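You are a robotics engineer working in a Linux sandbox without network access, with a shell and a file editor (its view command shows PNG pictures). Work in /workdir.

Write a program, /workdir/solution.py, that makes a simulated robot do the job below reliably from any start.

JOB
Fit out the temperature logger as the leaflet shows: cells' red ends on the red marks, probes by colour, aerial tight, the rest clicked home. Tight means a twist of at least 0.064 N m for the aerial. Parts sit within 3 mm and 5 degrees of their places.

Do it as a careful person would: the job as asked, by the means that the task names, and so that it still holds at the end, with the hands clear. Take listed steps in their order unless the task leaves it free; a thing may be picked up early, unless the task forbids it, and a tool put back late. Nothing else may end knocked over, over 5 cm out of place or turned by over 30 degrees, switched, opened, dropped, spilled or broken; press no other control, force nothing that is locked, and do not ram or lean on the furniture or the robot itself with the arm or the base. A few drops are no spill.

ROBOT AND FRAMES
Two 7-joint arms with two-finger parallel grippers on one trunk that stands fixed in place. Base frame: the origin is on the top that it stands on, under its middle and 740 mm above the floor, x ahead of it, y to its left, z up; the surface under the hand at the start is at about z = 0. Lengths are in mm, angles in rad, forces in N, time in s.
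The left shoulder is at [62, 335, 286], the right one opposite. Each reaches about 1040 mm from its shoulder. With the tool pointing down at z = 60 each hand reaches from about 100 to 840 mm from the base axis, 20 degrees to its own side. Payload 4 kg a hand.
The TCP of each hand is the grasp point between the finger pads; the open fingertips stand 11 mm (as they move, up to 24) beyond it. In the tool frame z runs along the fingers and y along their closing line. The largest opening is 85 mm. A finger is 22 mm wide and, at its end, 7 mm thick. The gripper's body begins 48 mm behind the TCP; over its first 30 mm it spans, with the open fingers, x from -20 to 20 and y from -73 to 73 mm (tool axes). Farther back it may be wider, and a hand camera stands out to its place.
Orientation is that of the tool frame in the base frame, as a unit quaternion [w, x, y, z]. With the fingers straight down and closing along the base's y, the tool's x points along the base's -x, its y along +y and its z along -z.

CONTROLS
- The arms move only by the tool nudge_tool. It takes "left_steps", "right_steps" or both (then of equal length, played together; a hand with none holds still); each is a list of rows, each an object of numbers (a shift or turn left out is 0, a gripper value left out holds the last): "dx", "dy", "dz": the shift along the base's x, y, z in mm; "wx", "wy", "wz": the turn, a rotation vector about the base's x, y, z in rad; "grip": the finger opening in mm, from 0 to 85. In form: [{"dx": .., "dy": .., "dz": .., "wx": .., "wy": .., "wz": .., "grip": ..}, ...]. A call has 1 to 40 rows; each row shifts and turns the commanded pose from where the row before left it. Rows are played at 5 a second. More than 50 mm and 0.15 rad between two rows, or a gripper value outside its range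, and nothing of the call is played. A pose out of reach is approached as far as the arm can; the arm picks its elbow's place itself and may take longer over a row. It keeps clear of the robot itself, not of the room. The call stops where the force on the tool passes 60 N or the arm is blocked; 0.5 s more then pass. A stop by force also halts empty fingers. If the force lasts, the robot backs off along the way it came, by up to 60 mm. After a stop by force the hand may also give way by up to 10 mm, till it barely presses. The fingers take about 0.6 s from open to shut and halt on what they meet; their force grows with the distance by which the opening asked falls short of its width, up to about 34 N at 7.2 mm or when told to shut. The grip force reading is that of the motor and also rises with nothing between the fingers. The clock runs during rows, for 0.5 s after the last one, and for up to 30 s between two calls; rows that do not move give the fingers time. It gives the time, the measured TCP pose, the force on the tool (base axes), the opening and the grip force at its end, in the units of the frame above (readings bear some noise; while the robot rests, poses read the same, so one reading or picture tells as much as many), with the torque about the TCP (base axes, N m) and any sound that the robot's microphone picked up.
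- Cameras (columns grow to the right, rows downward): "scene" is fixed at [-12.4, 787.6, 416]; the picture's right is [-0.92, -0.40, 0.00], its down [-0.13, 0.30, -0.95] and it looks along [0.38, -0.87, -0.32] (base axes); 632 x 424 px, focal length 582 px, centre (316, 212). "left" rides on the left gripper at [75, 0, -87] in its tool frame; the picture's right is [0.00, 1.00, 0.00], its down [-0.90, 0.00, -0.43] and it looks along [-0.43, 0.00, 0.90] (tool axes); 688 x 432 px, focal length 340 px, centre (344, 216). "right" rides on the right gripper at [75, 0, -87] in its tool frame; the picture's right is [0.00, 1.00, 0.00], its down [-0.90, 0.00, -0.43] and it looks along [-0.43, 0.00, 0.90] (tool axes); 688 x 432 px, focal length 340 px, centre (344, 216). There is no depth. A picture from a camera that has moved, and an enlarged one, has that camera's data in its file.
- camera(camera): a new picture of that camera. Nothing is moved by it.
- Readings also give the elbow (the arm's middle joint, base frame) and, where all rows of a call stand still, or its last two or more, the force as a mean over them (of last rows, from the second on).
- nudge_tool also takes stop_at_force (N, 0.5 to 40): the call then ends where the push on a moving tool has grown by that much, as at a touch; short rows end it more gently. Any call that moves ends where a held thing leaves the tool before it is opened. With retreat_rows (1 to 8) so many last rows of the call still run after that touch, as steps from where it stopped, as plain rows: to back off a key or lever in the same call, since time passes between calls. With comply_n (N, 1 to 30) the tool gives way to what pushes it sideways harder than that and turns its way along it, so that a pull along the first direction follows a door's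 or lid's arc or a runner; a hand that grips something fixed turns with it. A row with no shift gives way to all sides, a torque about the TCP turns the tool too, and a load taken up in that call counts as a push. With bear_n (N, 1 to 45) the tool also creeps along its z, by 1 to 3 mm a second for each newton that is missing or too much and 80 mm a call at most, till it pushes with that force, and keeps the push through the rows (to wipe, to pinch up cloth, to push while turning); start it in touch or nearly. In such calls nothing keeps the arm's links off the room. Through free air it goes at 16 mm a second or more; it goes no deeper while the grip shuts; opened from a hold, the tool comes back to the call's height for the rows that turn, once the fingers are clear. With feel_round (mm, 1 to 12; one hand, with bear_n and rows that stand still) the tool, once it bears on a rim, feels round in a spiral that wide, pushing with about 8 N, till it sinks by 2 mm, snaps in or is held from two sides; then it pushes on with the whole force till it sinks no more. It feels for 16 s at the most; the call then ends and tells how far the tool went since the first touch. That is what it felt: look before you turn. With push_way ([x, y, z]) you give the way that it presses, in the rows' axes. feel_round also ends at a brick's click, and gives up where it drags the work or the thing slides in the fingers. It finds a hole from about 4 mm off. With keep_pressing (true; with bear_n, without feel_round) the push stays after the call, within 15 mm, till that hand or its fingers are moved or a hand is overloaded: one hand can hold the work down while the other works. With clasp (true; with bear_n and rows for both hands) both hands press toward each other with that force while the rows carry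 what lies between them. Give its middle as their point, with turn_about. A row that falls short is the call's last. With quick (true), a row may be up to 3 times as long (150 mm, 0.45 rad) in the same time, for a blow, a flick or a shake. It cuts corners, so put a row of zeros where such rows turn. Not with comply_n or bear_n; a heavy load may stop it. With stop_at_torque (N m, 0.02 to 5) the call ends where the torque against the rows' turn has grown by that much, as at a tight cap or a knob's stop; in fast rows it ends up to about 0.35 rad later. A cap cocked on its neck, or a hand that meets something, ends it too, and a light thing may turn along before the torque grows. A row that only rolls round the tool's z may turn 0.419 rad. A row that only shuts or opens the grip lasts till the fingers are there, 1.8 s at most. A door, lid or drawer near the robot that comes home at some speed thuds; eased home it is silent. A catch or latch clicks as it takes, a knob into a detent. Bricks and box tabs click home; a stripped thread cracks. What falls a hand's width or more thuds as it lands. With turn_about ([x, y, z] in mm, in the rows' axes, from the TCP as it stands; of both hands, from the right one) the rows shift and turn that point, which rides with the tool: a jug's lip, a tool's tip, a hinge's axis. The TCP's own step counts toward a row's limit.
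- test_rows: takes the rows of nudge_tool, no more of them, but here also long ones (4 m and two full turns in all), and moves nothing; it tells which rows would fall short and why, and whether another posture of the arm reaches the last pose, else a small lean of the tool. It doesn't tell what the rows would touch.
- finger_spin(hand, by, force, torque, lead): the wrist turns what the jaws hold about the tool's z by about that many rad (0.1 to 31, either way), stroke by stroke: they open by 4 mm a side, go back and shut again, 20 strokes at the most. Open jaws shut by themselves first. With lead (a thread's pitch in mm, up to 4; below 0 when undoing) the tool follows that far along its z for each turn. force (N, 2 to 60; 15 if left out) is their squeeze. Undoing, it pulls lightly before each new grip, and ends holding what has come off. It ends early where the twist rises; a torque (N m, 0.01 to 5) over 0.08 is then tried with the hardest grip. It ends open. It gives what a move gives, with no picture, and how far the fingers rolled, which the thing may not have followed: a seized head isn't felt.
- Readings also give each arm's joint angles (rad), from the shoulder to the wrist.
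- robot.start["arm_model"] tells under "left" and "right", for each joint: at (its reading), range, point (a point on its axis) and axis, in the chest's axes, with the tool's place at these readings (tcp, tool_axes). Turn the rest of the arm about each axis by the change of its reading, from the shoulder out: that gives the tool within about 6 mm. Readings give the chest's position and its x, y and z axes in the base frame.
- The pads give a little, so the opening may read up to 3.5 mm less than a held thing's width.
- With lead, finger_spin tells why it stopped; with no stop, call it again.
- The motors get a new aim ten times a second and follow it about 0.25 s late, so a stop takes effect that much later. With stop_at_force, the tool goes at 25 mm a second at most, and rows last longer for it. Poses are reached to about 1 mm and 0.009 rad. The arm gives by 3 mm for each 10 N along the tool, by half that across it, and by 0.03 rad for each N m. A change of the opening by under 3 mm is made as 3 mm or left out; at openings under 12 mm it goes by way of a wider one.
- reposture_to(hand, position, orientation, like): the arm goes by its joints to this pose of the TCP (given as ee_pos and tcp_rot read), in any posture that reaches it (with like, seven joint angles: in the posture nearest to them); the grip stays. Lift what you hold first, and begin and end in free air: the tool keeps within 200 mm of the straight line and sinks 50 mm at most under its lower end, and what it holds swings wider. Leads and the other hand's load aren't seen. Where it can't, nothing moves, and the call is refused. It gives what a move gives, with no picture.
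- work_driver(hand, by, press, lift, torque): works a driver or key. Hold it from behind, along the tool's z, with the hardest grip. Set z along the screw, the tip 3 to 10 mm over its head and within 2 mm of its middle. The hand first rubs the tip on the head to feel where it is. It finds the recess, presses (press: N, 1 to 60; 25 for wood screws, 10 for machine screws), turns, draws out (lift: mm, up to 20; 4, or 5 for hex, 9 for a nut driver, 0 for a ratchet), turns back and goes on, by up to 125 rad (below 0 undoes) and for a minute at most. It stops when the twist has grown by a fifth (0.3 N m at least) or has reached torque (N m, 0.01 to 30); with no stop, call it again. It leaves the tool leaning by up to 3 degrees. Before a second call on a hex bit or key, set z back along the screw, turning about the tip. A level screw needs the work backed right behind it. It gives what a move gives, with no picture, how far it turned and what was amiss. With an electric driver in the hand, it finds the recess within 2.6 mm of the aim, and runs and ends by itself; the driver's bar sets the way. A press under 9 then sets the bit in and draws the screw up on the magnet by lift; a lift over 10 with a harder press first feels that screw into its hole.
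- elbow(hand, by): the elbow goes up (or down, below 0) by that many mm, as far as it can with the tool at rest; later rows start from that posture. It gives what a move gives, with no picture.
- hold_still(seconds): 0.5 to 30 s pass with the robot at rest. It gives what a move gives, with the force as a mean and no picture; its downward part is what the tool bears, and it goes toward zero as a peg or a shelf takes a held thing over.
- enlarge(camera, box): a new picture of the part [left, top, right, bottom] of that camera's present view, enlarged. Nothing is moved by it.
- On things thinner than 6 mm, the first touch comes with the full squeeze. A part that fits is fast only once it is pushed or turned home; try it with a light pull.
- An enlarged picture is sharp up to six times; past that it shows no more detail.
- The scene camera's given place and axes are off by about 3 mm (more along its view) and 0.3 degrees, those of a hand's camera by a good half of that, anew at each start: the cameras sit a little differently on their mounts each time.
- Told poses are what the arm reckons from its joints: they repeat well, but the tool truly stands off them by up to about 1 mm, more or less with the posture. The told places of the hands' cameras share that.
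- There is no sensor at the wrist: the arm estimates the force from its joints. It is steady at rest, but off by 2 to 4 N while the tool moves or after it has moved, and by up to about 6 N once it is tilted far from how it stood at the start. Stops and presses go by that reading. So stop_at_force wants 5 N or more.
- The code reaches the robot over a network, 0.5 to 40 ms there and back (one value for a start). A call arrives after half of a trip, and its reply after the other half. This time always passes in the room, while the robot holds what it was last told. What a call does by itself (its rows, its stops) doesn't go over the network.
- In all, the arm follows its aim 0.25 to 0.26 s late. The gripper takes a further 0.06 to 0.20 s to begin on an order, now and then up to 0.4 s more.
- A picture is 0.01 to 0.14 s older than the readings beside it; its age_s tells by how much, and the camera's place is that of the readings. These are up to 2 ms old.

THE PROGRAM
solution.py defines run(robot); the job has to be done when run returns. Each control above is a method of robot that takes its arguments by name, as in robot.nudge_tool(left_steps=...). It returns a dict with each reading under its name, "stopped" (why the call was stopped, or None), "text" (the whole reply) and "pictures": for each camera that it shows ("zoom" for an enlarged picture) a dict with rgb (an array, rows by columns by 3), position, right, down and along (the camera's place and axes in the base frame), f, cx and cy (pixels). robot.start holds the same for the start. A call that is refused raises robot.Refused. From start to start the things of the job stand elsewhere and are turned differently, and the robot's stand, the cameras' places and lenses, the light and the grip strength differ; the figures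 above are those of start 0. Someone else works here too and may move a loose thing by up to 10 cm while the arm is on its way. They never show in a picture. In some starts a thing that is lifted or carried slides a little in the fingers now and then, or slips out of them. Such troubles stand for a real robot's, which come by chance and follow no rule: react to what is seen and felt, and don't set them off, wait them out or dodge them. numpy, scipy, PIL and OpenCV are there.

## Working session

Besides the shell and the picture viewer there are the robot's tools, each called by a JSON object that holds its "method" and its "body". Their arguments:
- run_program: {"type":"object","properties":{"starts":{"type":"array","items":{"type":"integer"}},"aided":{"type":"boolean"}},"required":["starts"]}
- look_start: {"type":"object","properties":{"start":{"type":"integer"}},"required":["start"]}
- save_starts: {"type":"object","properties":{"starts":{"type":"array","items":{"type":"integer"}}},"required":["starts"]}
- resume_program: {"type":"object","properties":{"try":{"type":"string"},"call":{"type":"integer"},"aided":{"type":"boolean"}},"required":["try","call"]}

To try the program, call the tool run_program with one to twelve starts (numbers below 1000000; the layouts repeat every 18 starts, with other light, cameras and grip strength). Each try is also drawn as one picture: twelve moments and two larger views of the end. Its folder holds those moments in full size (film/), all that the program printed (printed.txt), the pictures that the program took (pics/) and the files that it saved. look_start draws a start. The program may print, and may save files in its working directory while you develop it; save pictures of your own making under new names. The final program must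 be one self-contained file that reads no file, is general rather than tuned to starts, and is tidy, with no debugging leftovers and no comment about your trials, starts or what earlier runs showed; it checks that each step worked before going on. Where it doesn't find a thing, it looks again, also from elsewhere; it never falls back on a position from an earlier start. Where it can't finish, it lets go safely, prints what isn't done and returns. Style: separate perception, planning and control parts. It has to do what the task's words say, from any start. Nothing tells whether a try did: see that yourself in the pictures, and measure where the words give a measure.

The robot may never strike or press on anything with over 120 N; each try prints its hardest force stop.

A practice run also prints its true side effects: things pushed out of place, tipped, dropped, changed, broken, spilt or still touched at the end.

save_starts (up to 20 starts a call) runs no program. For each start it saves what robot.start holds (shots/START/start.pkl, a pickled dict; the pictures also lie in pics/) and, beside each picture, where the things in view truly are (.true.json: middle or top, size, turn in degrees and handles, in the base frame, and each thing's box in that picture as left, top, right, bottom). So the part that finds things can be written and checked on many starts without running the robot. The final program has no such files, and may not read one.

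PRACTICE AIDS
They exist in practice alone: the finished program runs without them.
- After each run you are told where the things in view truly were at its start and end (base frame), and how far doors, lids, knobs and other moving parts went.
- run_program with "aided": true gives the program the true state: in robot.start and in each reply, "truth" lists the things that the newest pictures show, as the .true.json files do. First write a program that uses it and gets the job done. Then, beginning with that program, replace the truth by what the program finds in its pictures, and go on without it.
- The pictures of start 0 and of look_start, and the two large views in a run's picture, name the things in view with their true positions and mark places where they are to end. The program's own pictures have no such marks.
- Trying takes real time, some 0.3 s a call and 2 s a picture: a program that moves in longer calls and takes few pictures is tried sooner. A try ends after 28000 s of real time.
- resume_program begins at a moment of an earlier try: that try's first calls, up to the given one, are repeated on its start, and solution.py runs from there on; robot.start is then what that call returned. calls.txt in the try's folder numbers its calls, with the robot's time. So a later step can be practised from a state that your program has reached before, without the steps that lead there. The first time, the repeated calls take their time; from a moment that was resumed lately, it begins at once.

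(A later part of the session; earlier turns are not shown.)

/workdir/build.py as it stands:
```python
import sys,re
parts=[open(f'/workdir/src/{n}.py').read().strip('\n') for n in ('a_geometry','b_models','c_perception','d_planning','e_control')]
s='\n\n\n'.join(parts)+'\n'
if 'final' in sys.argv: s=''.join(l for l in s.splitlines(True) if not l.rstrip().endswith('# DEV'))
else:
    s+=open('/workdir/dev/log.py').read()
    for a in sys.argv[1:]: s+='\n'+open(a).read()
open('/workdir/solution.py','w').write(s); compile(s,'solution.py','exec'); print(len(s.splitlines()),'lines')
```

```bash
cd /workdir && grep -n "cover" runs/021_start87/log.txt | cut -c1-200 | head -40; sed -n 40,75p runs/021_start87/log.txt | cut -c1-170; cat dev/ev.py dev/p2.py
```

```text
7:[59 104s] find cover [335.  244.3  27.8] tilt3 0.71 True <6v> ERR[ 0.   0.3 -0.2] #7
24:[79 168s] track cover [335.  243.8  27.6] tilt0 0.60 True <3v> ERR[ 0.  -0.2 -0.4] #24
59:[186 306s] find cover [335.4 243.8  29.6] tilt71 0.63 True <3v> ERR[ 0.4 -0.2  1.6] #39
61:[186 306s] misfit cover 188.62 -23.17 1.82 False 
62:[186] Setback: there is no room to take hold of the cover.
63:[195 327s] find cover [335.4 244.1  29.8] tilt71 0.63 True <3v> ERR[0.4 0.1 1.8] #41
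65:[195 327s] misfit cover 188.91 -22.96 1.82 False 
66:[195] Setback: there is no room to take hold of the cover.
67:[204 346s] find cover [335.3 244.1  29.4] tilt70 0.63 True <3v> ERR[0.3 0.1 1.4] #43
69:[204 346s] misfit cover 188.85 -23.34 1.82 False 
70:[204] Setback: there is no room to take hold of the cover.
71:[213 362s] find cover [335.5 244.1  29.8] tilt71 0.62 True <3v> ERR[0.5 0.1 1.8] #45
73:[213 362s] misfit cover 188.92 -22.88 1.82 False 
74:[213] Setback: there is no room to take hold of the cover.
75:[222 377s] find cover [335.4 244.   29.8] tilt70 0.64 True <3v> ERR[ 0.4 -0.   1.8] #47
77:[222 377s] misfit cover 188.74 -22.97 1.82 False 
78:[222] Setback: there is no room to take hold of the cover.
79:[231 394s] find cover [335.5 244.3  29.9] tilt71 0.62 True <3v> ERR[0.5 0.3 1.9] #49
81:[231 394s] misfit cover 189.08 -22.87 1.82 False 
82:[231] Setback: there is no room to take hold of the cover.
83:[240 413s] find cover [335.3 243.9  29.5] tilt4 0.72 True <3v> ERR[ 0.3 -0.1  1.5] #51
85:[240 413s] misfit cover 188.64 -23.26 1.44 False 
86:[240 413s] move cover left w42 cost 0.66 (0.02,0.15) lean 4,0 gaps 54,54 to [274.2  65.4  36.7] 
87:[243 420s] track cover [335.3 243.8  29.4] tilt4 0.61 True <1v> ERR[ 0.3 -0.2  1.4] #53
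88:[250 431s] pick at cover [0.4 0.6 0.3]r[-0.   0.1 -0.1] [0.5, -1.9, 0.6] 
90:[257 444s] in hand cover firm [2.1 0.1 1.6] ry-0.0 0.47 ERR[-2.1  2.5  0. ] slid [-1.3  0.1  2.1] ry0.0 0.50 ERR[ 0.7  0.8 -0.4]  #54
98:[278 468s] track cover [274.2  66.3  52.7] tilt0 0.74 True <3v> ERR[0.2 1.3 0.7] #57
99:[278 468s] misfit cover 0.30 0.29 0.00 True 
[134 248s] track case [249.5  23.5  28.6] tilt0 0.59 True <3v> ERR[-0.6 -1.3] #31
[134 248s] track first cell [250.   79.8  50.6] tilt90 0.81 True <3v> ERR[1.  0.8 1.6] #32
[134 248s] misfit first cell 0.50 0.87 0.01 True 
[143 255s] find second cell [249.1 241.4  24.8] tilt90 0.59 True <3v> ERR[0.1 0.4 1.8] #33
[143 255s] misfit second cell 196.54 -24.90 0.18 False 
[143 255s] move second cell left w26 cost 0.82 (0.05,0.17) lean 11,11 gaps 38,38 to [298.8  51.3  49.7] 
[146 262s] track second cell [249.6 241.3  24.8] tilt90 0.62 True <1v> ERR[0.6 0.3 1.8] #34
[151 269s] pick at second cell [0.1 0.6 0.6]r[ 0.1 -0.1 -0.1] [0.1, 0.0, 0.5] 
[152 271s] gripped 25.60 26 
[159 277s] in hand second cell firm [ 0.1 -0.1  0.1] ry0.0 0.72 ERR[0.7 0.4 2.1] slid [-1.  -0.1  1.8] ry-0.0 0.70 ERR[-0.5  1.1  0.6]  #35
[159 277s] track case [249.3  23.   28.7] tilt0 0.66 True <2v> ERR[-0.7 -1.7] #36
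[159 277s] aim [0.2 0.5 0.5]r[-0.   0.2 -0. ] 
[164 285s] touch [ 0.6 -0.3  6.9] [0.9, 0.0, -0.1] 
[165 287s] reply nudge_tool snap None {} 
[165 287s] bore [302.6  48.2  68.9]r[-170.2   46.1   16.5] [-0.4, 1.0, 15.4] 
[166 288s] pushed [ 0.3 -0.4  1.2] [0.9, -0.5, 6.3] 1 
[177 298s] track case [249.4  23.2  28.7] tilt0 0.64 True <3v> ERR[-0.6 -1.5] #37
[177 298s] track second cell [299.3  50.7  50.7] tilt90 0.82 True <3v> ERR[ 0.3 -0.3  1.7] #38
[177 298s] misfit second cell 0.50 0.99 0.00 True 
[186 306s] find cover [335.4 243.8  29.6] tilt71 0.63 True <3v> ERR[ 0.4 -0.2  1.6] #39
[186 306s] track battery board [312.7 305.    5.1] tilt0 0.62 True <2v> ERR[-0.3  0. ] #40
[186 306s] misfit cover 188.62 -23.17 1.82 False 
[186] Setback: there is no room to take hold of the cover.
[195 327s] find cover [335.4 244.1  29.8] tilt71 0.63 True <3v> ERR[0.4 0.1 1.8] #41
[195 327s] track battery board [312.5 305.    5.4] tilt0 0.53 True <3v> ERR[-0.5  0. ] #42
[195 327s] misfit cover 188.91 -22.96 1.82 False 
[195] Setback: there is no room to take hold of the cover.
[204 346s] find cover [335.3 244.1  29.4] tilt70 0.63 True <3v> ERR[0.3 0.1 1.4] #43
[204 346s] track battery board [312.6 304.9   5.5] tilt0 0.57 True <3v> ERR[-0.4 -0.1] #44
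[204 346s] misfit cover 188.85 -23.34 1.82 False 
[204] Setback: there is no room to take hold of the cover.
[213 362s] find cover [335.5 244.1  29.8] tilt71 0.62 True <3v> ERR[0.5 0.1 1.8] #45
[213 362s] track battery board [312.6 304.9   5.5] tilt0 0.54 True <3v> ERR[-0.4 -0.1] #46
[213 362s] misfit cover 188.92 -22.88 1.82 False 
[213] Setback: there is no room to take hold of the cover.
[222 377s] find cover [335.4 244.   29.8] tilt70 0.64 True <3v> ERR[ 0.4 -0.   1.8] #47
import sys,glob,pickle,os,re
sys.path.insert(0,'/workdir/dev')
exec(open('/workdir/dev/common.py').read())
def events(d):
    out=[]
    with open(d+'/events.pkl','rb') as f:
        while True:
            try: out.append(pickle.load(f))
            except Exception: return out
def _rgb(d,call):
    return cv2.imread(picfiles(d)[call])[...,::-1].copy()
@functools.cache
def picfiles(d):
    fs=sorted((f for f in glob.glob(f'{d}/pics/*.png') if not os.path.basename(f).startswith('000')),key=lambda f:int(os.path.basename(f).split('_')[0]))
    calls=[int(l.split()[0]) for l in open(d+'/trace.txt') if l.split()[2] in ('camera','enlarge')]
    assert len(fs)>=len(calls),(len(fs),len(calls)); return dict(zip(calls,fs))
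def restore(d,e):
    sc=Scene(); by={t.name:t for t in [sc.case,sc.leaflet,*sc.boards,*sc.parts]}
    for n,(p,a,b) in e['things'].items(): by[n].pose,by[n].fast,by[n].fitted=p,a,b
    V=[]
    for m in e['views']:
        c=Camera(); c.cast,c.error=m['cast'],m['error']; T=m['told']
        V.append(View(dict(rgb=_rgb(d,m['call']),f=m['focal'],cx=m['centre'][0]+.5,cy=m['centre'][1]+.5,right=T[:3,0],down=T[:3,1],along=T[:3,2],position=T[:3,3]),c,m['tool'],m['gap'],*[Thing(n,by[n].kind,p) for n,p in m.get('held',[])]))
    return sc,by,V
NAMES={"first cell": "lithium cell", "second cell": "lithium cell", "cover": "battery cover", "display": "display module", "case": "logger case", "leaflet": "logger leaflet"}
def err(e,thing,pose):
    c=e['truth'].get(NAMES.get(thing.name,thing.name))
    if not c or pose is None: return np.full(3,999.)
    m=carry(pose,thing.kind.centre) if thing.kind.level is None else pose[:3,3]
    t=min(c,key=lambda t:np.linalg.norm(m-t['centre'])); return m-t['centre']
def dirs(pat):
    want=[a for a in sys.argv[1:] if a.isdigit()]
    return [d for d in sorted(glob.glob(f'/workdir/runs/{pat}_start*'),key=lambda d:int(d.split('start')[-1])) if not want or str(int(d.split('start')[-1])%18+18) in want]
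exec(open('dev/common.py').read())
import json
POSES={n:pickle.load(open(f'dev/cache/{n}.pkl','rb')) for n in KINDS}
def layout(s):
    T=get(runs()[s])[1]
    fixed=[Thing('stand',STAND,np.eye(4))]
    t=T['logger case']; case=Thing('case',CASE,flat(*t['centre'][:2],CASE_HEIGHT,math.radians(t['yaw']))); fixed.append(case)
    for n,k in (('logger leaflet',LEAFLET),('probe board',PROBE_BOARD),('battery board',BATTERY_BOARD)):
        if n in T: fixed.append(Thing(n,k,flat(*T[n]['centre'][:2],0,math.radians(T[n]['yaw']))))
    parts=job_parts()
    for p,n in zip(parts,['lithium cell','lithium cell2','battery cover','display module','memory stick','aerial','purple probe','green probe','yellow probe','red probe']):
        if 'probe' in n: p.pose=flat(*T[n]['centre'][:2],26)
        elif n=='aerial': p.pose=flat(*T[n]['centre'][:2],10)
        elif s in POSES[n]:
            p.pose=p.kind.levelled(POSES[n][s])
            if np.linalg.norm(p.middle-T[n]['centre'])>4: print('  (bad pose',n,')')
    return case,fixed,[p for p in parts if p.pose is not None]
planners=[Planner(h,AM[h],np.array([0,0,285.8])) for h in ('left','right')]
def lean(T): return math.degrees(angle_between(-Z,T[:3,2]))
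def simulate(case,fixed,parts,only=None):
    for p in parts:
        for k in range(4):
            seat=case.pose@p.seat
            if only and p.name not in only: p.pose=seat; break
            t0=time.time()
            m=next_move(planners,Relief(fixed+[q for q in parts if q is not p]),p,seat)
            if m is None: print('  ',p.name,'NO MOVE','%.1fs'%(time.time()-t0)); p.pose=seat; break
            G=inverse(p.pose)@m.pick.tool; tip=carry(G,Z*tip_reach(m.width))
            if m.cost>1.5 or m.goal is not seat or time.time()-t0>5 or len(sys.argv)==2:
                print('  ',p.name,m.side,'seat' if m.goal is seat else 'PARK %s'%m.goal[:3,3].round(),'w',m.width,'cost %.2f pick %.2f put %.2f'%(m.cost,m.pick.cost,m.put.cost),'lean %d %d'%(lean(m.pick.tool),lean(m.put.tool)),'tip',tip.round(1),'gaps',m.pick.gap,m.put.gap,'%.1fs'%(time.time()-t0))
            p.pose=m.goal
            if m.goal is seat: break
if __name__=='__main__':
  for s in starts():
    print(s,flush=True); simulate(*layout(s))
```

```bash
cd /workdir && cat dev/f4.py dev/common.py | head -60; python build.py >/dev/null; python dev/f4.py /workdir/runs/021_start87 39; cd runs/021_start87; python3 -c "
import cv2,numpy as np
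a=[cv2.imread(f) for f in ('o039_find_cover.jpg','o051_find_cover.jpg')]
cv2.imwrite('/tmp/v.png',np.vstack(a))"
```

```text
exec(open('/workdir/dev/ev.py').read())
d='/workdir/runs/'+sys.argv[1]; n=int(sys.argv[2])
e=[e for e in events(d) if e['n']==n][0]
sc,by,V=restore(d,e); th=by[e['name']]
_fit=fit
def fit(kind,guess,views,others,stiff,reaches=(4,2,1)):
    s=_fit(kind,guess,views,others,stiff,reaches)
    t=lambda p: round(math.degrees(angle_between(Z,p[:3,2])))
    print('tilt',t(guess),'->',t(s.pose),err(e,th,s.pose).round(1),'%.2f %.0f merit %.0f'%(s.support,s.length,s.merit))
    return s
sc.find(th,V,*e['k']['a'],**e['k']['kw'])
print('hint'); fit(th.kind,e['things'][e['name']][0],V,sc.known(th),LOOSE,(9,3,1)); fit(th.kind,e['things'][e['name']][0],V,sc.known(th),LOOSE)
import sys,time; sys.path.insert(0,'dev')
from data import *
def note(*a): pass
for f in ('src/a_geometry.py','src/b_models.py','src/c_perception.py','src/d_planning.py','dev/am.py'): exec(compile(open(f).read(),f,'exec'))
np.set_printoptions(precision=2,suppress=True,linewidth=170)
def views_of(data):
    cams={'left':Camera(),'right':Camera()}; V=[]
    for p in data:
        v=View(p,cams[p['hand']],p['tool'],p['gap']); v.tag=p['tag']; v.hand=p['hand']; V.append(v)
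    for h,c in cams.items(): c.balance([v for v in V if v.hand==h and v.tag=='survey'])
    return V,cams
def draw(view,things,others=(),gamma=0.7,k=1):
    im=(255*(view.rgb/255.)**gamma).astype(np.uint8); im=cv2.resize(im,None,fx=k,fy=k)
    for t in things:
        if t.pose is None: continue
        o=Outline(t.kind,t.pose,view,[x for x in others if x is not t and x.pose is not None]); off,q=best_match(o,1.5)
        for uv,a,b in zip(view.project(o.points),off,q):
            c=(0,255,0) if b>0.25 and abs(a)<0.6 else (255,255,0) if b>0.1 and abs(a)<1 else (255,0,255)
            cv2.circle(im,tuple((((uv+0.5)*k-0.5)*16).round().astype(int)),16,c,-1,cv2.LINE_AA,4)
    return im
import os
def prepared(s):
    """views with calibrated cameras, and fixed things from the truth"""
    data,T=get(runs()[s]); V,cams=views_of(data); f=f'dev/cache/cal{s}.pkl'
    t=T['logger case']; P=flat(*t['centre'][:2],CASE_HEIGHT,math.radians(t['yaw']))
    if not os.path.exists(f):
        os.makedirs('dev/cache',exist_ok=True); out={}
        for h in cams:
            C=[v for v in V if v.tag=='case' and v.hand==h]
            out[h]=(refine(CASE,P,C,[],LEVEL,(5,3,2,1,1),cams[h]),cams[h].error)
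        pickle.dump(out,open(f,'wb'))
    out=pickle.load(open(f,'rb'))
    for h in cams: cams[h].error=out[h][1]
    fixed=[Thing('stand',STAND,np.eye(4)),Thing('logger case',CASE,out['right'][0])]
    for n,k in (('logger leaflet',LEAFLET),('probe board',PROBE_BOARD),('battery board',BATTERY_BOARD)):
        if n in T: fixed.append(Thing(n,k,flat(*T[n]['centre'][:2],0,math.radians(T[n]['yaw']))))
    return V,cams,T,fixed
KINDS={'lithium cell':CELL,'lithium cell2':CELL,'battery cover':COVER,'display module':DISPLAY,'memory stick':STICK,'aerial':AERIAL,'purple probe':PROBES[PURPLE],'green probe':PROBES[GREEN]}
def starts(): return [s for s in runs() if not [a for a in sys.argv[1:] if a.isdigit()] or str(s) in sys.argv[1:]]
def crop(view,im,centre,radius,size=300):
    uv=view.project(centre); r=radius*view.scale(centre); k=size/(2*r)
    return cv2.warpAffine(im,np.array([[k,0,size/2-k*uv[0]],[0,k,size/2-k*uv[1]]]),(size,size))
def sheet(ims,out,cols):
    ims=list(ims)
    while len(ims)%cols: ims.append(ims[0]*0)
    cv2.imwrite(out,np.vstack([np.hstack(ims[i:i+cols]) for i in range(0,len(ims),cols)])[...,::-1])

def best_match(o,reach):Traceback (most recent call last):
  File "/workdir/dev/f4.py", line 3, in <module>
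    e=[e for e in events(d) if e['n']==n][0]
                  ~~~~~~^^^
  File "<string>", line 6, in events
FileNotFoundError: [Errno 2] No such file or directory: '/workdir/runs//workdir/runs/021_start87/events.pkl'
```

View /tmp/v.png

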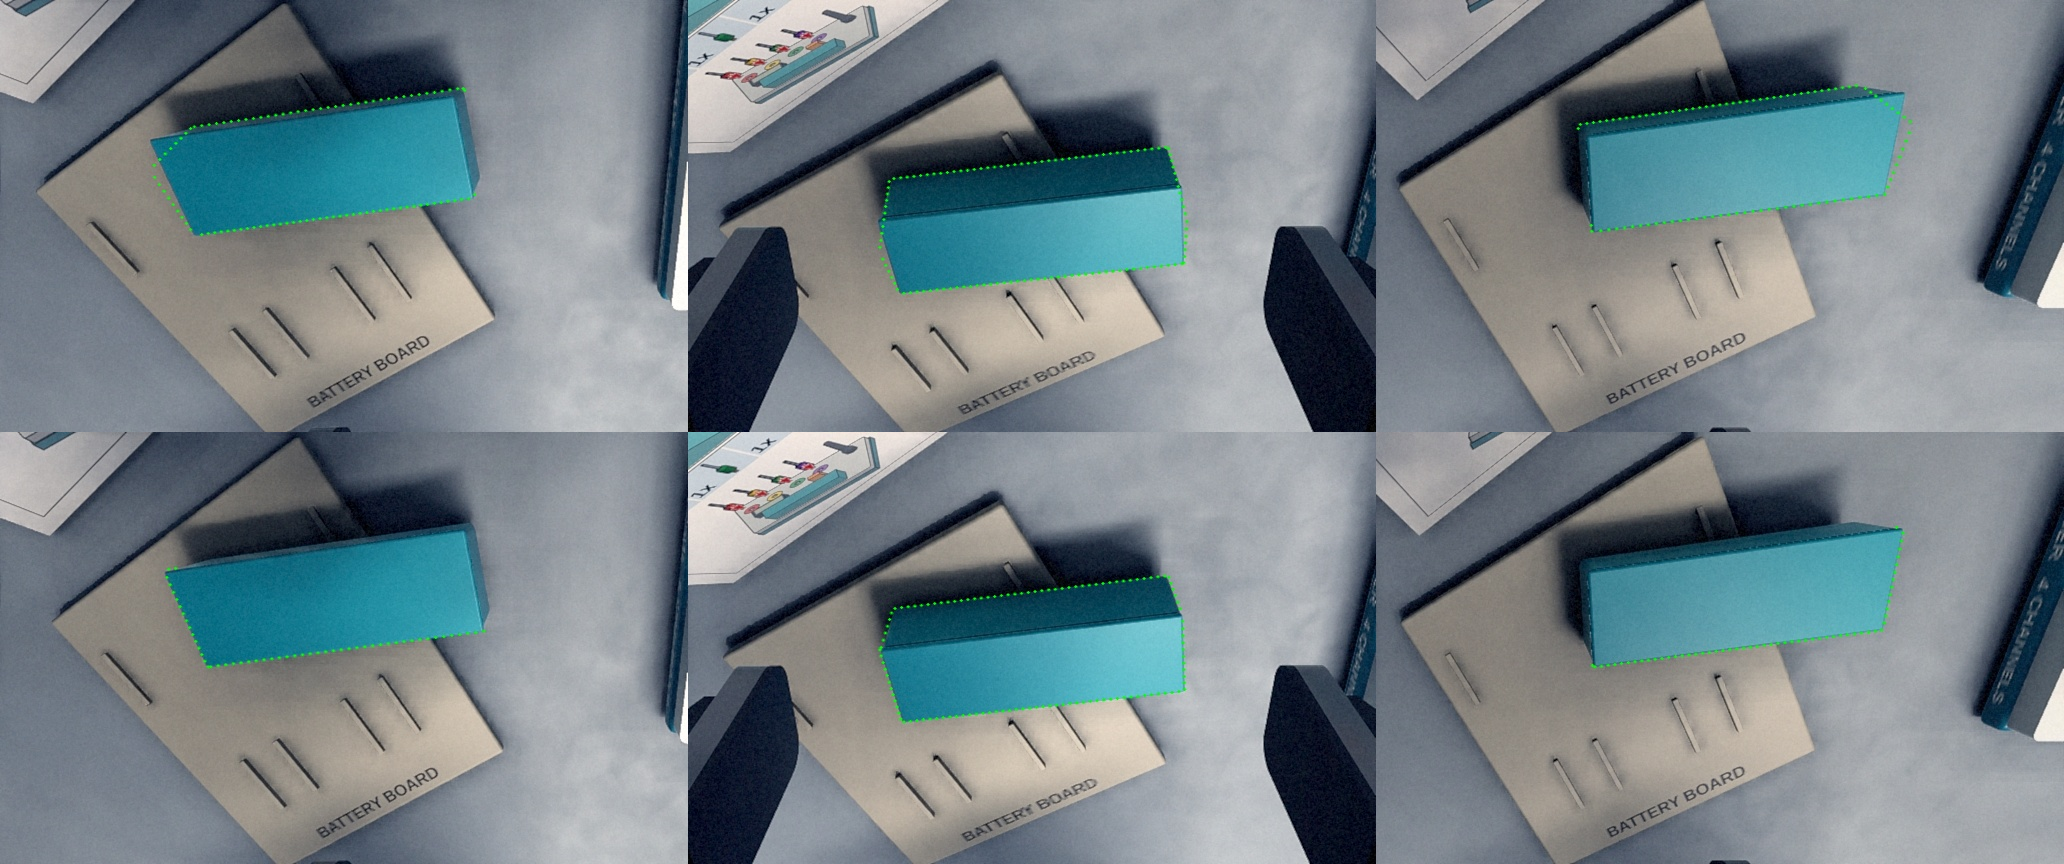

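```bash
cd /workdir && for d in runs/021_start{82,84,87,86,89,83}; do echo $d; awk '/move memory/{f=1} /move aerial/{f=0} f && /move|pick at|gripped|touch|felt|pushed|pressed|in hand|aim|track case|track memory|find memory|misfit mem/' $d/log.txt | grep -v reply | cut -c1-170; grep calibrate $d/log.txt | cut -c1-150; done
```

```text
runs/021_start82
[305 484s] move memory stick right w45 cost 2.50 (0.15,0.00) lean 0,0 gaps 57,57 to [ 468.1 -411.9    6. ] 
[310 508s] track memory stick [ 456.8 -184.2    6.6] tilt90 0.63 True <1v> ERR[-0.2 -1.2  0.6] #55
[312 512s] pick at memory stick [-0.2  0.1 -0.6]r[ 0.3 -0.2  0.3] [1.0, -1.6, 1.6] 
[313 513s] gripped 44.80 45 
[331 533s] find memory stick [ 461.  -420.3    6.8] tilt91 0.61 True <3v> ERR[ 0.  -1.3  0.8] #56
[331 533s] misfit memory stick 503.76 -41.63 1.69 False 
[331 533s] move memory stick right w19 cost 2.96 (0.66,0.77) lean 57,34 gaps 31,31 to [304.4  58.5  37. ] 
[334 545s] track memory stick [ 460.9 -420.6    6.8] tilt91 0.66 True <1v> ERR[-0.1 -1.6  0.8] #57
[338 550s] pick at memory stick [-0.1 -0.   0.3]r[-0.3 -0.   0.3] [-1.2, -0.5, 3.2] 
[339 552s] gripped 19.20 19 
[346 562s] in hand memory stick firm [-0.4  0.7 -0.3] ry-0.0 0.60 ERR[ 0.4 -0.3  1.4] slid [0.3 0.7 1.6] ry-0.0 0.27 ERR[-0.  -0.4 -0.6]  #58
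[346 562s] track case [300.5  88.3  28.5] tilt0 0.53 True <2v> ERR[ 1.5 -1.4] #59
[346 562s] aim [-0.5 -0.7  1.7]r[0.  0.  0.1] 
[354 572s] touch [-0.3 -0.2 11.4] [2.2, 1.1, 0.7] 
[356 577s] felt [2.  0.8 0.9] [2.0, 0.5, 2.4] 1 
[367 588s] track case [301.2  88.6  28.6] tilt0 0.70 True <3v> ERR[ 2.2 -1. ] #60
[367 588s] track memory stick [304.3  59.2  49.1] tilt0 0.68 True <3v> ERR[ 0.3 -0.8  1.1] #61
[367 588s] misfit memory stick 0.81 0.97 0.03 True 
[41 73s] calibrate case [301.8  88.5  28.9] tilt0 0.70 [-0.9 -1.8 -0.6] <6v> ERR[ 2.7 -1.1] #3
[61 102s] calibrate case [300.9  88.5  28.9] tilt0 0.71 [-0.7 -1.7 -1.2] <6v> ERR[ 1.9 -1.1] #4
runs/021_start84
[312 488s] move memory stick right w19 cost 1.79 (0.57,0.05) lean 12,11 gaps 31,31 to [ 448.1 -331.9    6. ] 
[316 505s] track memory stick [ 267.3 -274.7    5.9] tilt91 0.64 True <1v> ERR[-0.7 -0.7 -0.1] #63
[320 511s] pick at memory stick [-0.2  0.4 -0.2]r[-0.1  0.3  0.1] [0.2, 0.1, 3.1] 
[321 513s] gripped 19.60 19 
[340 540s] find memory stick [ 439.3 -340.4    5.5] tilt90 0.57 True <3v> ERR[-1.7 -1.4 -0.5] #64
[340 540s] misfit memory stick 407.09 -40.69 1.68 False 
[340 540s] move memory stick right w19 cost 0.94 (0.27,0.00) lean 10,0 gaps 31,31 to [ 448.1 -331.9    6. ] 
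[344 556s] track memory stick [ 440.  -340.2    5.5] tilt90 0.45 True <1v> ERR[-1.  -1.2 -0.5] #65
[348 563s] pick at memory stick [ 0.8  0.8 -0.6]r[-0.   0.4 -0. ] [1.4, -0.4, 0.4] 
[349 564s] gripped 19.60 19 
[365 579s] find memory stick [ 439.5 -339.9    5.2] tilt91 0.58 True <3v> ERR[-0.5 -0.9 -0.8] #66
[365 579s] misfit memory stick 406.71 -40.93 1.68 False 
[365 579s] move memory stick right w19 cost 3.62 (0.89,0.77) lean 58,34 gaps 31,31 to [310.2  45.7  34.6] 
[368 591s] track memory stick [ 441.3 -338.6    5.2] tilt91 0.67 True <1v> ERR[ 1.3  0.4 -0.8] #67
[374 599s] pick at memory stick [ 0.9 -0.2  0.2]r[-0.   0.1 -0.4] [-1.3, 1.3, 1.5] 
[375 601s] gripped 19.60 19 
[382 612s] in hand memory stick firm [-0.3  0.2 -0.2] ry-0.0 0.75 ERR[-1.5 -1.7 -0.9] slid [1.3 0.2 2.2] ry-0.0 0.26 ERR[-1.5 -1.7 -3.8]  #68
[382 612s] track case [303.5  74.7  26.9] tilt0 0.51 True <2v> ERR[ 1.4 -0.7] #69
[382 612s] aim [1.1 0.1 0.1]r[-0.1  0.3 -0. ] 
[390 623s] touch [-0.6 -0.1  9.1] [-0.6, 0.3, 3.9] 
[392 629s] felt [1.8 1.5 2.7] [-1.0, 0.7, 1.2] 0 
[394 632s] pushed [2.1 1.6 2.6] [-1.4, -1.2, 11.1] 0 
[396 649s] felt [3.  0.5 1.8] [-0.9, -0.8, 3.9] 0 
[407 660s] track case [304.   75.   26.9] tilt0 0.68 True <3v> ERR[ 1.9 -0.4] #70
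[407 660s] find memory stick [309.4  44.5  52.3] tilt0 0.69 True <3v> ERR[-0.6 -1.5 -0.7] #71
[407 660s] misfit memory stick 1.49 5.92 0.01 False 
[416 681s] pressed memory stick [ 2.   0.8 -5.2] 
[427 689s] track case [303.7  75.5  26.7] tilt0 0.66 True <3v> ERR[1.6 0.1] #72
[427 689s] track memory stick [310.1  45.5  46.1] tilt0 0.65 True <3v> ERR[ 0.1 -0.5 -0.9] #73
[427 689s] misfit memory stick 0.57 -0.13 0.01 True 
[40 75s] calibrate case [303.7  75.4  27.2] tilt0 0.65 [-0.   1.3 -1. ] <6v> ERR[1.6 0.1] #3
[60 103s] calibrate case [304.1  75.2  27.2] tilt0 0.70 [ 2.1 -0.2  0.1] <6v> ERR[ 1.9 -0.1] #4
runs/021_start87
[332 543s] move memory stick right w45 cost 3.22 (0.34,0.48) lean 34,34 gaps 57,57 to [360.  128.5   6. ] 
[335 558s] track memory stick [ 283.5 -295.7   16.9] tilt90 0.75 True <1v> ERR[ 0.5 -0.7  0.9] #66
[341 567s] pick at memory stick [-0.  -0.1 -0.4]r[0.4 0.2 0.1] [1.3, 0.9, -0.8] 
[342 568s] gripped 45.10 45 
[365 607s] find memory stick [359.8 140.8   6.6] tilt90 0.64 True <3v> ERR[-0.2  0.8  0.6] #67
[365 607s] misfit memory stick 167.84 -41.51 1.64 False 
[365 607s] move memory stick left w19 cost 2.60 (0.59,0.77) lean 56,34 gaps 31,31 to [225.2  40.5  36.6] 
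[370 626s] track memory stick [359.6 141.2   6.6] tilt90 0.68 True <1v> ERR[-0.4  1.2  0.6] #68
[375 633s] pick at memory stick [ 0.2 -0.5  0.8]r[0.2 0.1 0.3] [1.6, -1.6, -1.2] 
[376 635s] gripped 18.90 19 
[383 644s] in hand memory stick firm [-1.  -0.4 -0.7] ry-0.0 0.40 ERR[-0.9 -2.5  2.7] slid [ 0.6 -0.3  1.7] ry-0.0 0.23 ERR[-0.9 -2.4 -0.2]  #69
[383 644s] track case [249.9  23.9  28.3] tilt0 0.47 True <2v> ERR[-0.1 -0.9] #70
[383 644s] aim [0.5 0.7 2.3]r[ 0.1  0.1 -0. ] 
[390 653s] touch [-0.1  0.3 13.5] [0.1, 0.5, 1.6] 
[392 662s] felt [-2.3 -4.7  1.3] [1.2, 0.4, 2.0] 1 
[403 672s] track case [249.8  23.7  28.5] tilt0 0.68 True <3v> ERR[-0.2 -1.1] #71
[403 672s] track memory stick [225.5  40.7  49. ] tilt3 0.71 True <3v> ERR[0.5 0.7 1. ] #72
[403 672s] misfit memory stick 0.70 0.98 0.05 True 
[39 76s] calibrate case [249.3  23.9  28.6] tilt0 0.70 [ 0.4  0.2 -1.1] <6v> ERR[-0.7 -0.9] #3
[59 104s] calibrate case [249.3  22.9  28.7] tilt0 0.67 [-0.5 -2.  -0.8] <6v> ERR[-0.7 -1.9] #4
runs/021_start86
[290 464s] move memory stick right w45 cost 4.19 (0.19,0.86) lean 28,56 gaps 57,57 to [ 320.  -448.5    6. ] 
[294 486s] track memory stick [ 409.  -322.2   10.5] tilt90 0.07 False <1v> ERR[-38.  -57.2   0.5] #52
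[305 495s] find memory stick [ 443.2 -263.4   20.6] tilt180 0.04 False <3v> ERR[-3.8  1.6 10.6] #53
[315 505s] find memory stick [ 446.8 -264.5   11.4] tilt90 0.53 True <3v> ERR[-0.2  0.5  1.4] #59
[326 519s] find memory stick [ 446.8 -265.3   10.4] tilt91 0.60 True <3v> ERR[-0.2 -0.3  0.4] #60
[326 519s] misfit memory stick 284.67 -37.94 1.75 False 
[326 519s] move memory stick right w12 cost 0.84 (0.02,0.00) lean 4,0 gaps 24,24 to [ 440.  -428.5    9.5] 
[331 545s] track memory stick [ 447.  -264.6   10.4] tilt91 0.56 True <1v> ERR[0.  0.4 0.4] #61
[340 556s] pick at memory stick [-0.  -0.4  0.6]r[-0.4 -0.1 -0.3] [0.8, -0.3, 1.7] 
[341 558s] gripped 12.00 12 
[358 579s] find memory stick [ 438.9 -439.1    9.8] tilt90 0.55 True <3v> ERR[-1.1 -0.1 -0.2] #62
[358 579s] misfit memory stick 429.44 -38.50 1.73 False 
[358 579s] move memory stick right w12 cost 4.01 (0.58,2.12) lean 56,34 gaps 24,19 to [264.4 -46.8  36.8] 
[361 588s] track memory stick [ 438.9 -439.8    9.8] tilt90 0.62 True <1v> ERR[-1.1 -0.8 -0.2] #63
[370 600s] pick at memory stick [ 0.2  0.2 -0.3]r[ 0.1 -0.  -0.1] [0.7, 0.7, 0.8] 
[371 601s] gripped 12.00 12 
[378 611s] in hand memory stick firm [-0.8 -0.6 -0.5] ry-0.0 0.52 ERR[0.2 0.7 1.8] slid [ 1.2 -0.6  2.2] ry-0.0 0.29 ERR[ 0.3  0.8 -1.6]  #64
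[378 611s] track case [289.1 -27.1  28.8] tilt0 0.59 True <2v> ERR[ 1.5 -0.5] #65
[378 611s] aim [ 2.2  0.3 -0.6]r[0.1 0.1 0.1] 
[387 622s] touch [ 0.3 -0.2  7.1] [-2.3, -1.7, 0.5] 
[389 626s] pushed [0.2 0.1 1.2] [-0.3, -2.1, 9.2] 1 
[400 636s] track case [288.7 -27.7  28.8] tilt0 0.68 True <3v> ERR[ 1.1 -1.2] #66
[400 636s] track memory stick [265.1 -45.7  48.8] tilt0 0.56 True <3v> ERR[0.1 0.3 0.8] #67
[400 636s] misfit memory stick 0.58 0.43 0.01 True 
[39 65s] calibrate case [287.9 -28.2  28.9] tilt0 0.67 [ 1.6 -0.5 -1.7] <6v> ERR[ 0.3 -1.6] #3
[59 93s] calibrate case [288.5 -27.6  28.9] tilt0 0.70 [-0.5  0.8  0.6] <6v> ERR[ 0.8 -1. ] #4
runs/021_start89
[280 431s] move memory stick right w45 cost 1.49 (0.08,0.00) lean 0,0 gaps 57,57 to [ 460.  -428.5    6. ] 
[284 455s] track memory stick [ 354.4 -187.4   14.6] tilt90 0.52 True <1v> ERR[ 0.4  0.6 -1.4] #52
[290 462s] pick at memory stick [-0.4 -0.3 -0.5]r[-0.2  0.1 -0.4] [2.1, -2.5, 2.6] 
[291 464s] gripped 44.90 45 
[308 484s] find memory stick [ 459.2 -440.6    5.2] tilt90 0.55 True <3v> ERR[ 0.2 -0.6 -0.8] #53
[308 484s] misfit memory stick 579.99 -41.43 1.61 False 
[308 484s] move memory stick right w19 cost 3.18 (0.67,0.77) lean 56,34 gaps 31,31 to [300.1 117.1  35.1] 
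[313 504s] track memory stick [ 459.7 -439.9    5.2] tilt90 0.59 True <1v> ERR[ 0.7  0.1 -0.8] #54
[317 510s] pick at memory stick [-0.1  0.2  0.5]r[ 0.  -0.3 -0.1] [-0.1, -2.2, 1.5] 
[318 511s] gripped 18.90 19 
[325 522s] in hand memory stick firm [-0.6  0.5 -0.4] ry-0.0 0.52 ERR[ 1.1 -1.3  0.7] slid [0.6 0.4 1.8] ry-0.0 0.19 ERR[ 1.2 -1.5 -1.8]  #55
[325 522s] track case [271.  108.5  27.4] tilt0 0.47 True <2v> ERR[-0.7  1.4] #56
[325 522s] aim [ 0.5 -0.6  0.7]r[ 0.  -0.3  0. ] 
[333 532s] touch [0.1 0.1 6.6] [0.7, 1.1, 1.1] 
[335 536s] pushed [0.2 0.5 0.5] [0.7, -2.4, 11.0] 1 
[347 547s] track case [271.  108.8  27.3] tilt0 0.64 True <3v> ERR[-0.7  1.6] #57
[347 547s] track memory stick [300.1 117.7  46.8] tilt0 0.64 True <3v> ERR[ 0.1 -0.3 -1.2] #58
[347 547s] misfit memory stick 0.32 0.11 0.03 True 
[39 72s] calibrate case [271.  108.9  27.4] tilt0 0.68 [ 0.9 -0.3 -2.4] <6v> ERR[-0.7  1.8] #3
[59 98s] calibrate case [271.  108.4  27.5] tilt0 0.65 [ 1.6 -1.1 -0.4] <6v> ERR[-0.7  1.3] #4
runs/021_start83
[278 426s] move memory stick right w19 cost 0.71 (0.10,0.00) lean 18,0 gaps 31,31 to [208.1   8.1   6. ] 
[283 446s] track memory stick [389.1 -56.6   8.8] tilt72 0.59 True <1v> ERR[ 0.1 -1.6 -0.2] #52
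[288 453s] pick at memory stick [ 0.2  0.1 -0.3]r[ 0.3 -0.   0. ] [1.5, -1.3, 0.9] 
[289 454s] gripped 19.20 19 
[307 474s] find memory stick [200.9   0.5   5.6] tilt90 0.50 True <3v> ERR[-0.1 -1.5 -0.4] #53
[307 474s] misfit memory stick 173.74 -41.53 1.57 False 
[307 474s] move memory stick left w19 cost 3.07 (0.62,0.77) lean 56,34 gaps 31,31 to [301.1 142.4  35.7] 
[313 495s] track memory stick [201.    1.    5.6] tilt90 0.71 True <1v> ERR[ 0.  -1.  -0.4] #54
[319 504s] pick at memory stick [ 0.1 -0.1 -0. ]r[-0.2  0.   0.1] [-1.0, 0.3, 0.9] 
[320 506s] gripped 18.90 19 
[326 515s] in hand memory stick firm [-0.1 -0.3 -0.1] ry-0.0 0.59 ERR[0.3 0.6 0.4] slid [ 0.9 -0.3  1.9] ry-0.0 0.29 ERR[ 0.5  0.9 -1.8]  #55
[326 515s] track case [322.9 122.1  27.6] tilt0 0.46 True <2v> ERR[-0.4 -1.5] #56
[326 515s] aim [-0.6  0.6  0.6]r[0. 0. 0.] 
[335 527s] touch [ 0.2 -0.2  6.5] [-0.7, 0.9, 1.8] 
[337 530s] pushed [-0.1 -0.5  1. ] [-0.6, -0.7, 7.6] 1 
[348 540s] track case [322.5 121.1  27.9] tilt0 0.65 True <3v> ERR[-0.8 -2.4] #57
[348 540s] track memory stick [301.  142.3  47.8] tilt0 0.68 True <3v> ERR[-0.  -0.7 -0.2] #58
[348 540s] misfit memory stick 0.14 0.40 0.03 True 
[40 75s] calibrate case [322.6 121.3  28.2] tilt0 0.68 [-0.1  1.1 -1.8] <6v> ERR[-0.7 -2.2] #3
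[60 101s] calibrate case [322.4 121.3  28.2] tilt0 0.68 [-0.1 -0.   1.1] <6v> ERR[-0.9 -2.3] #4
```

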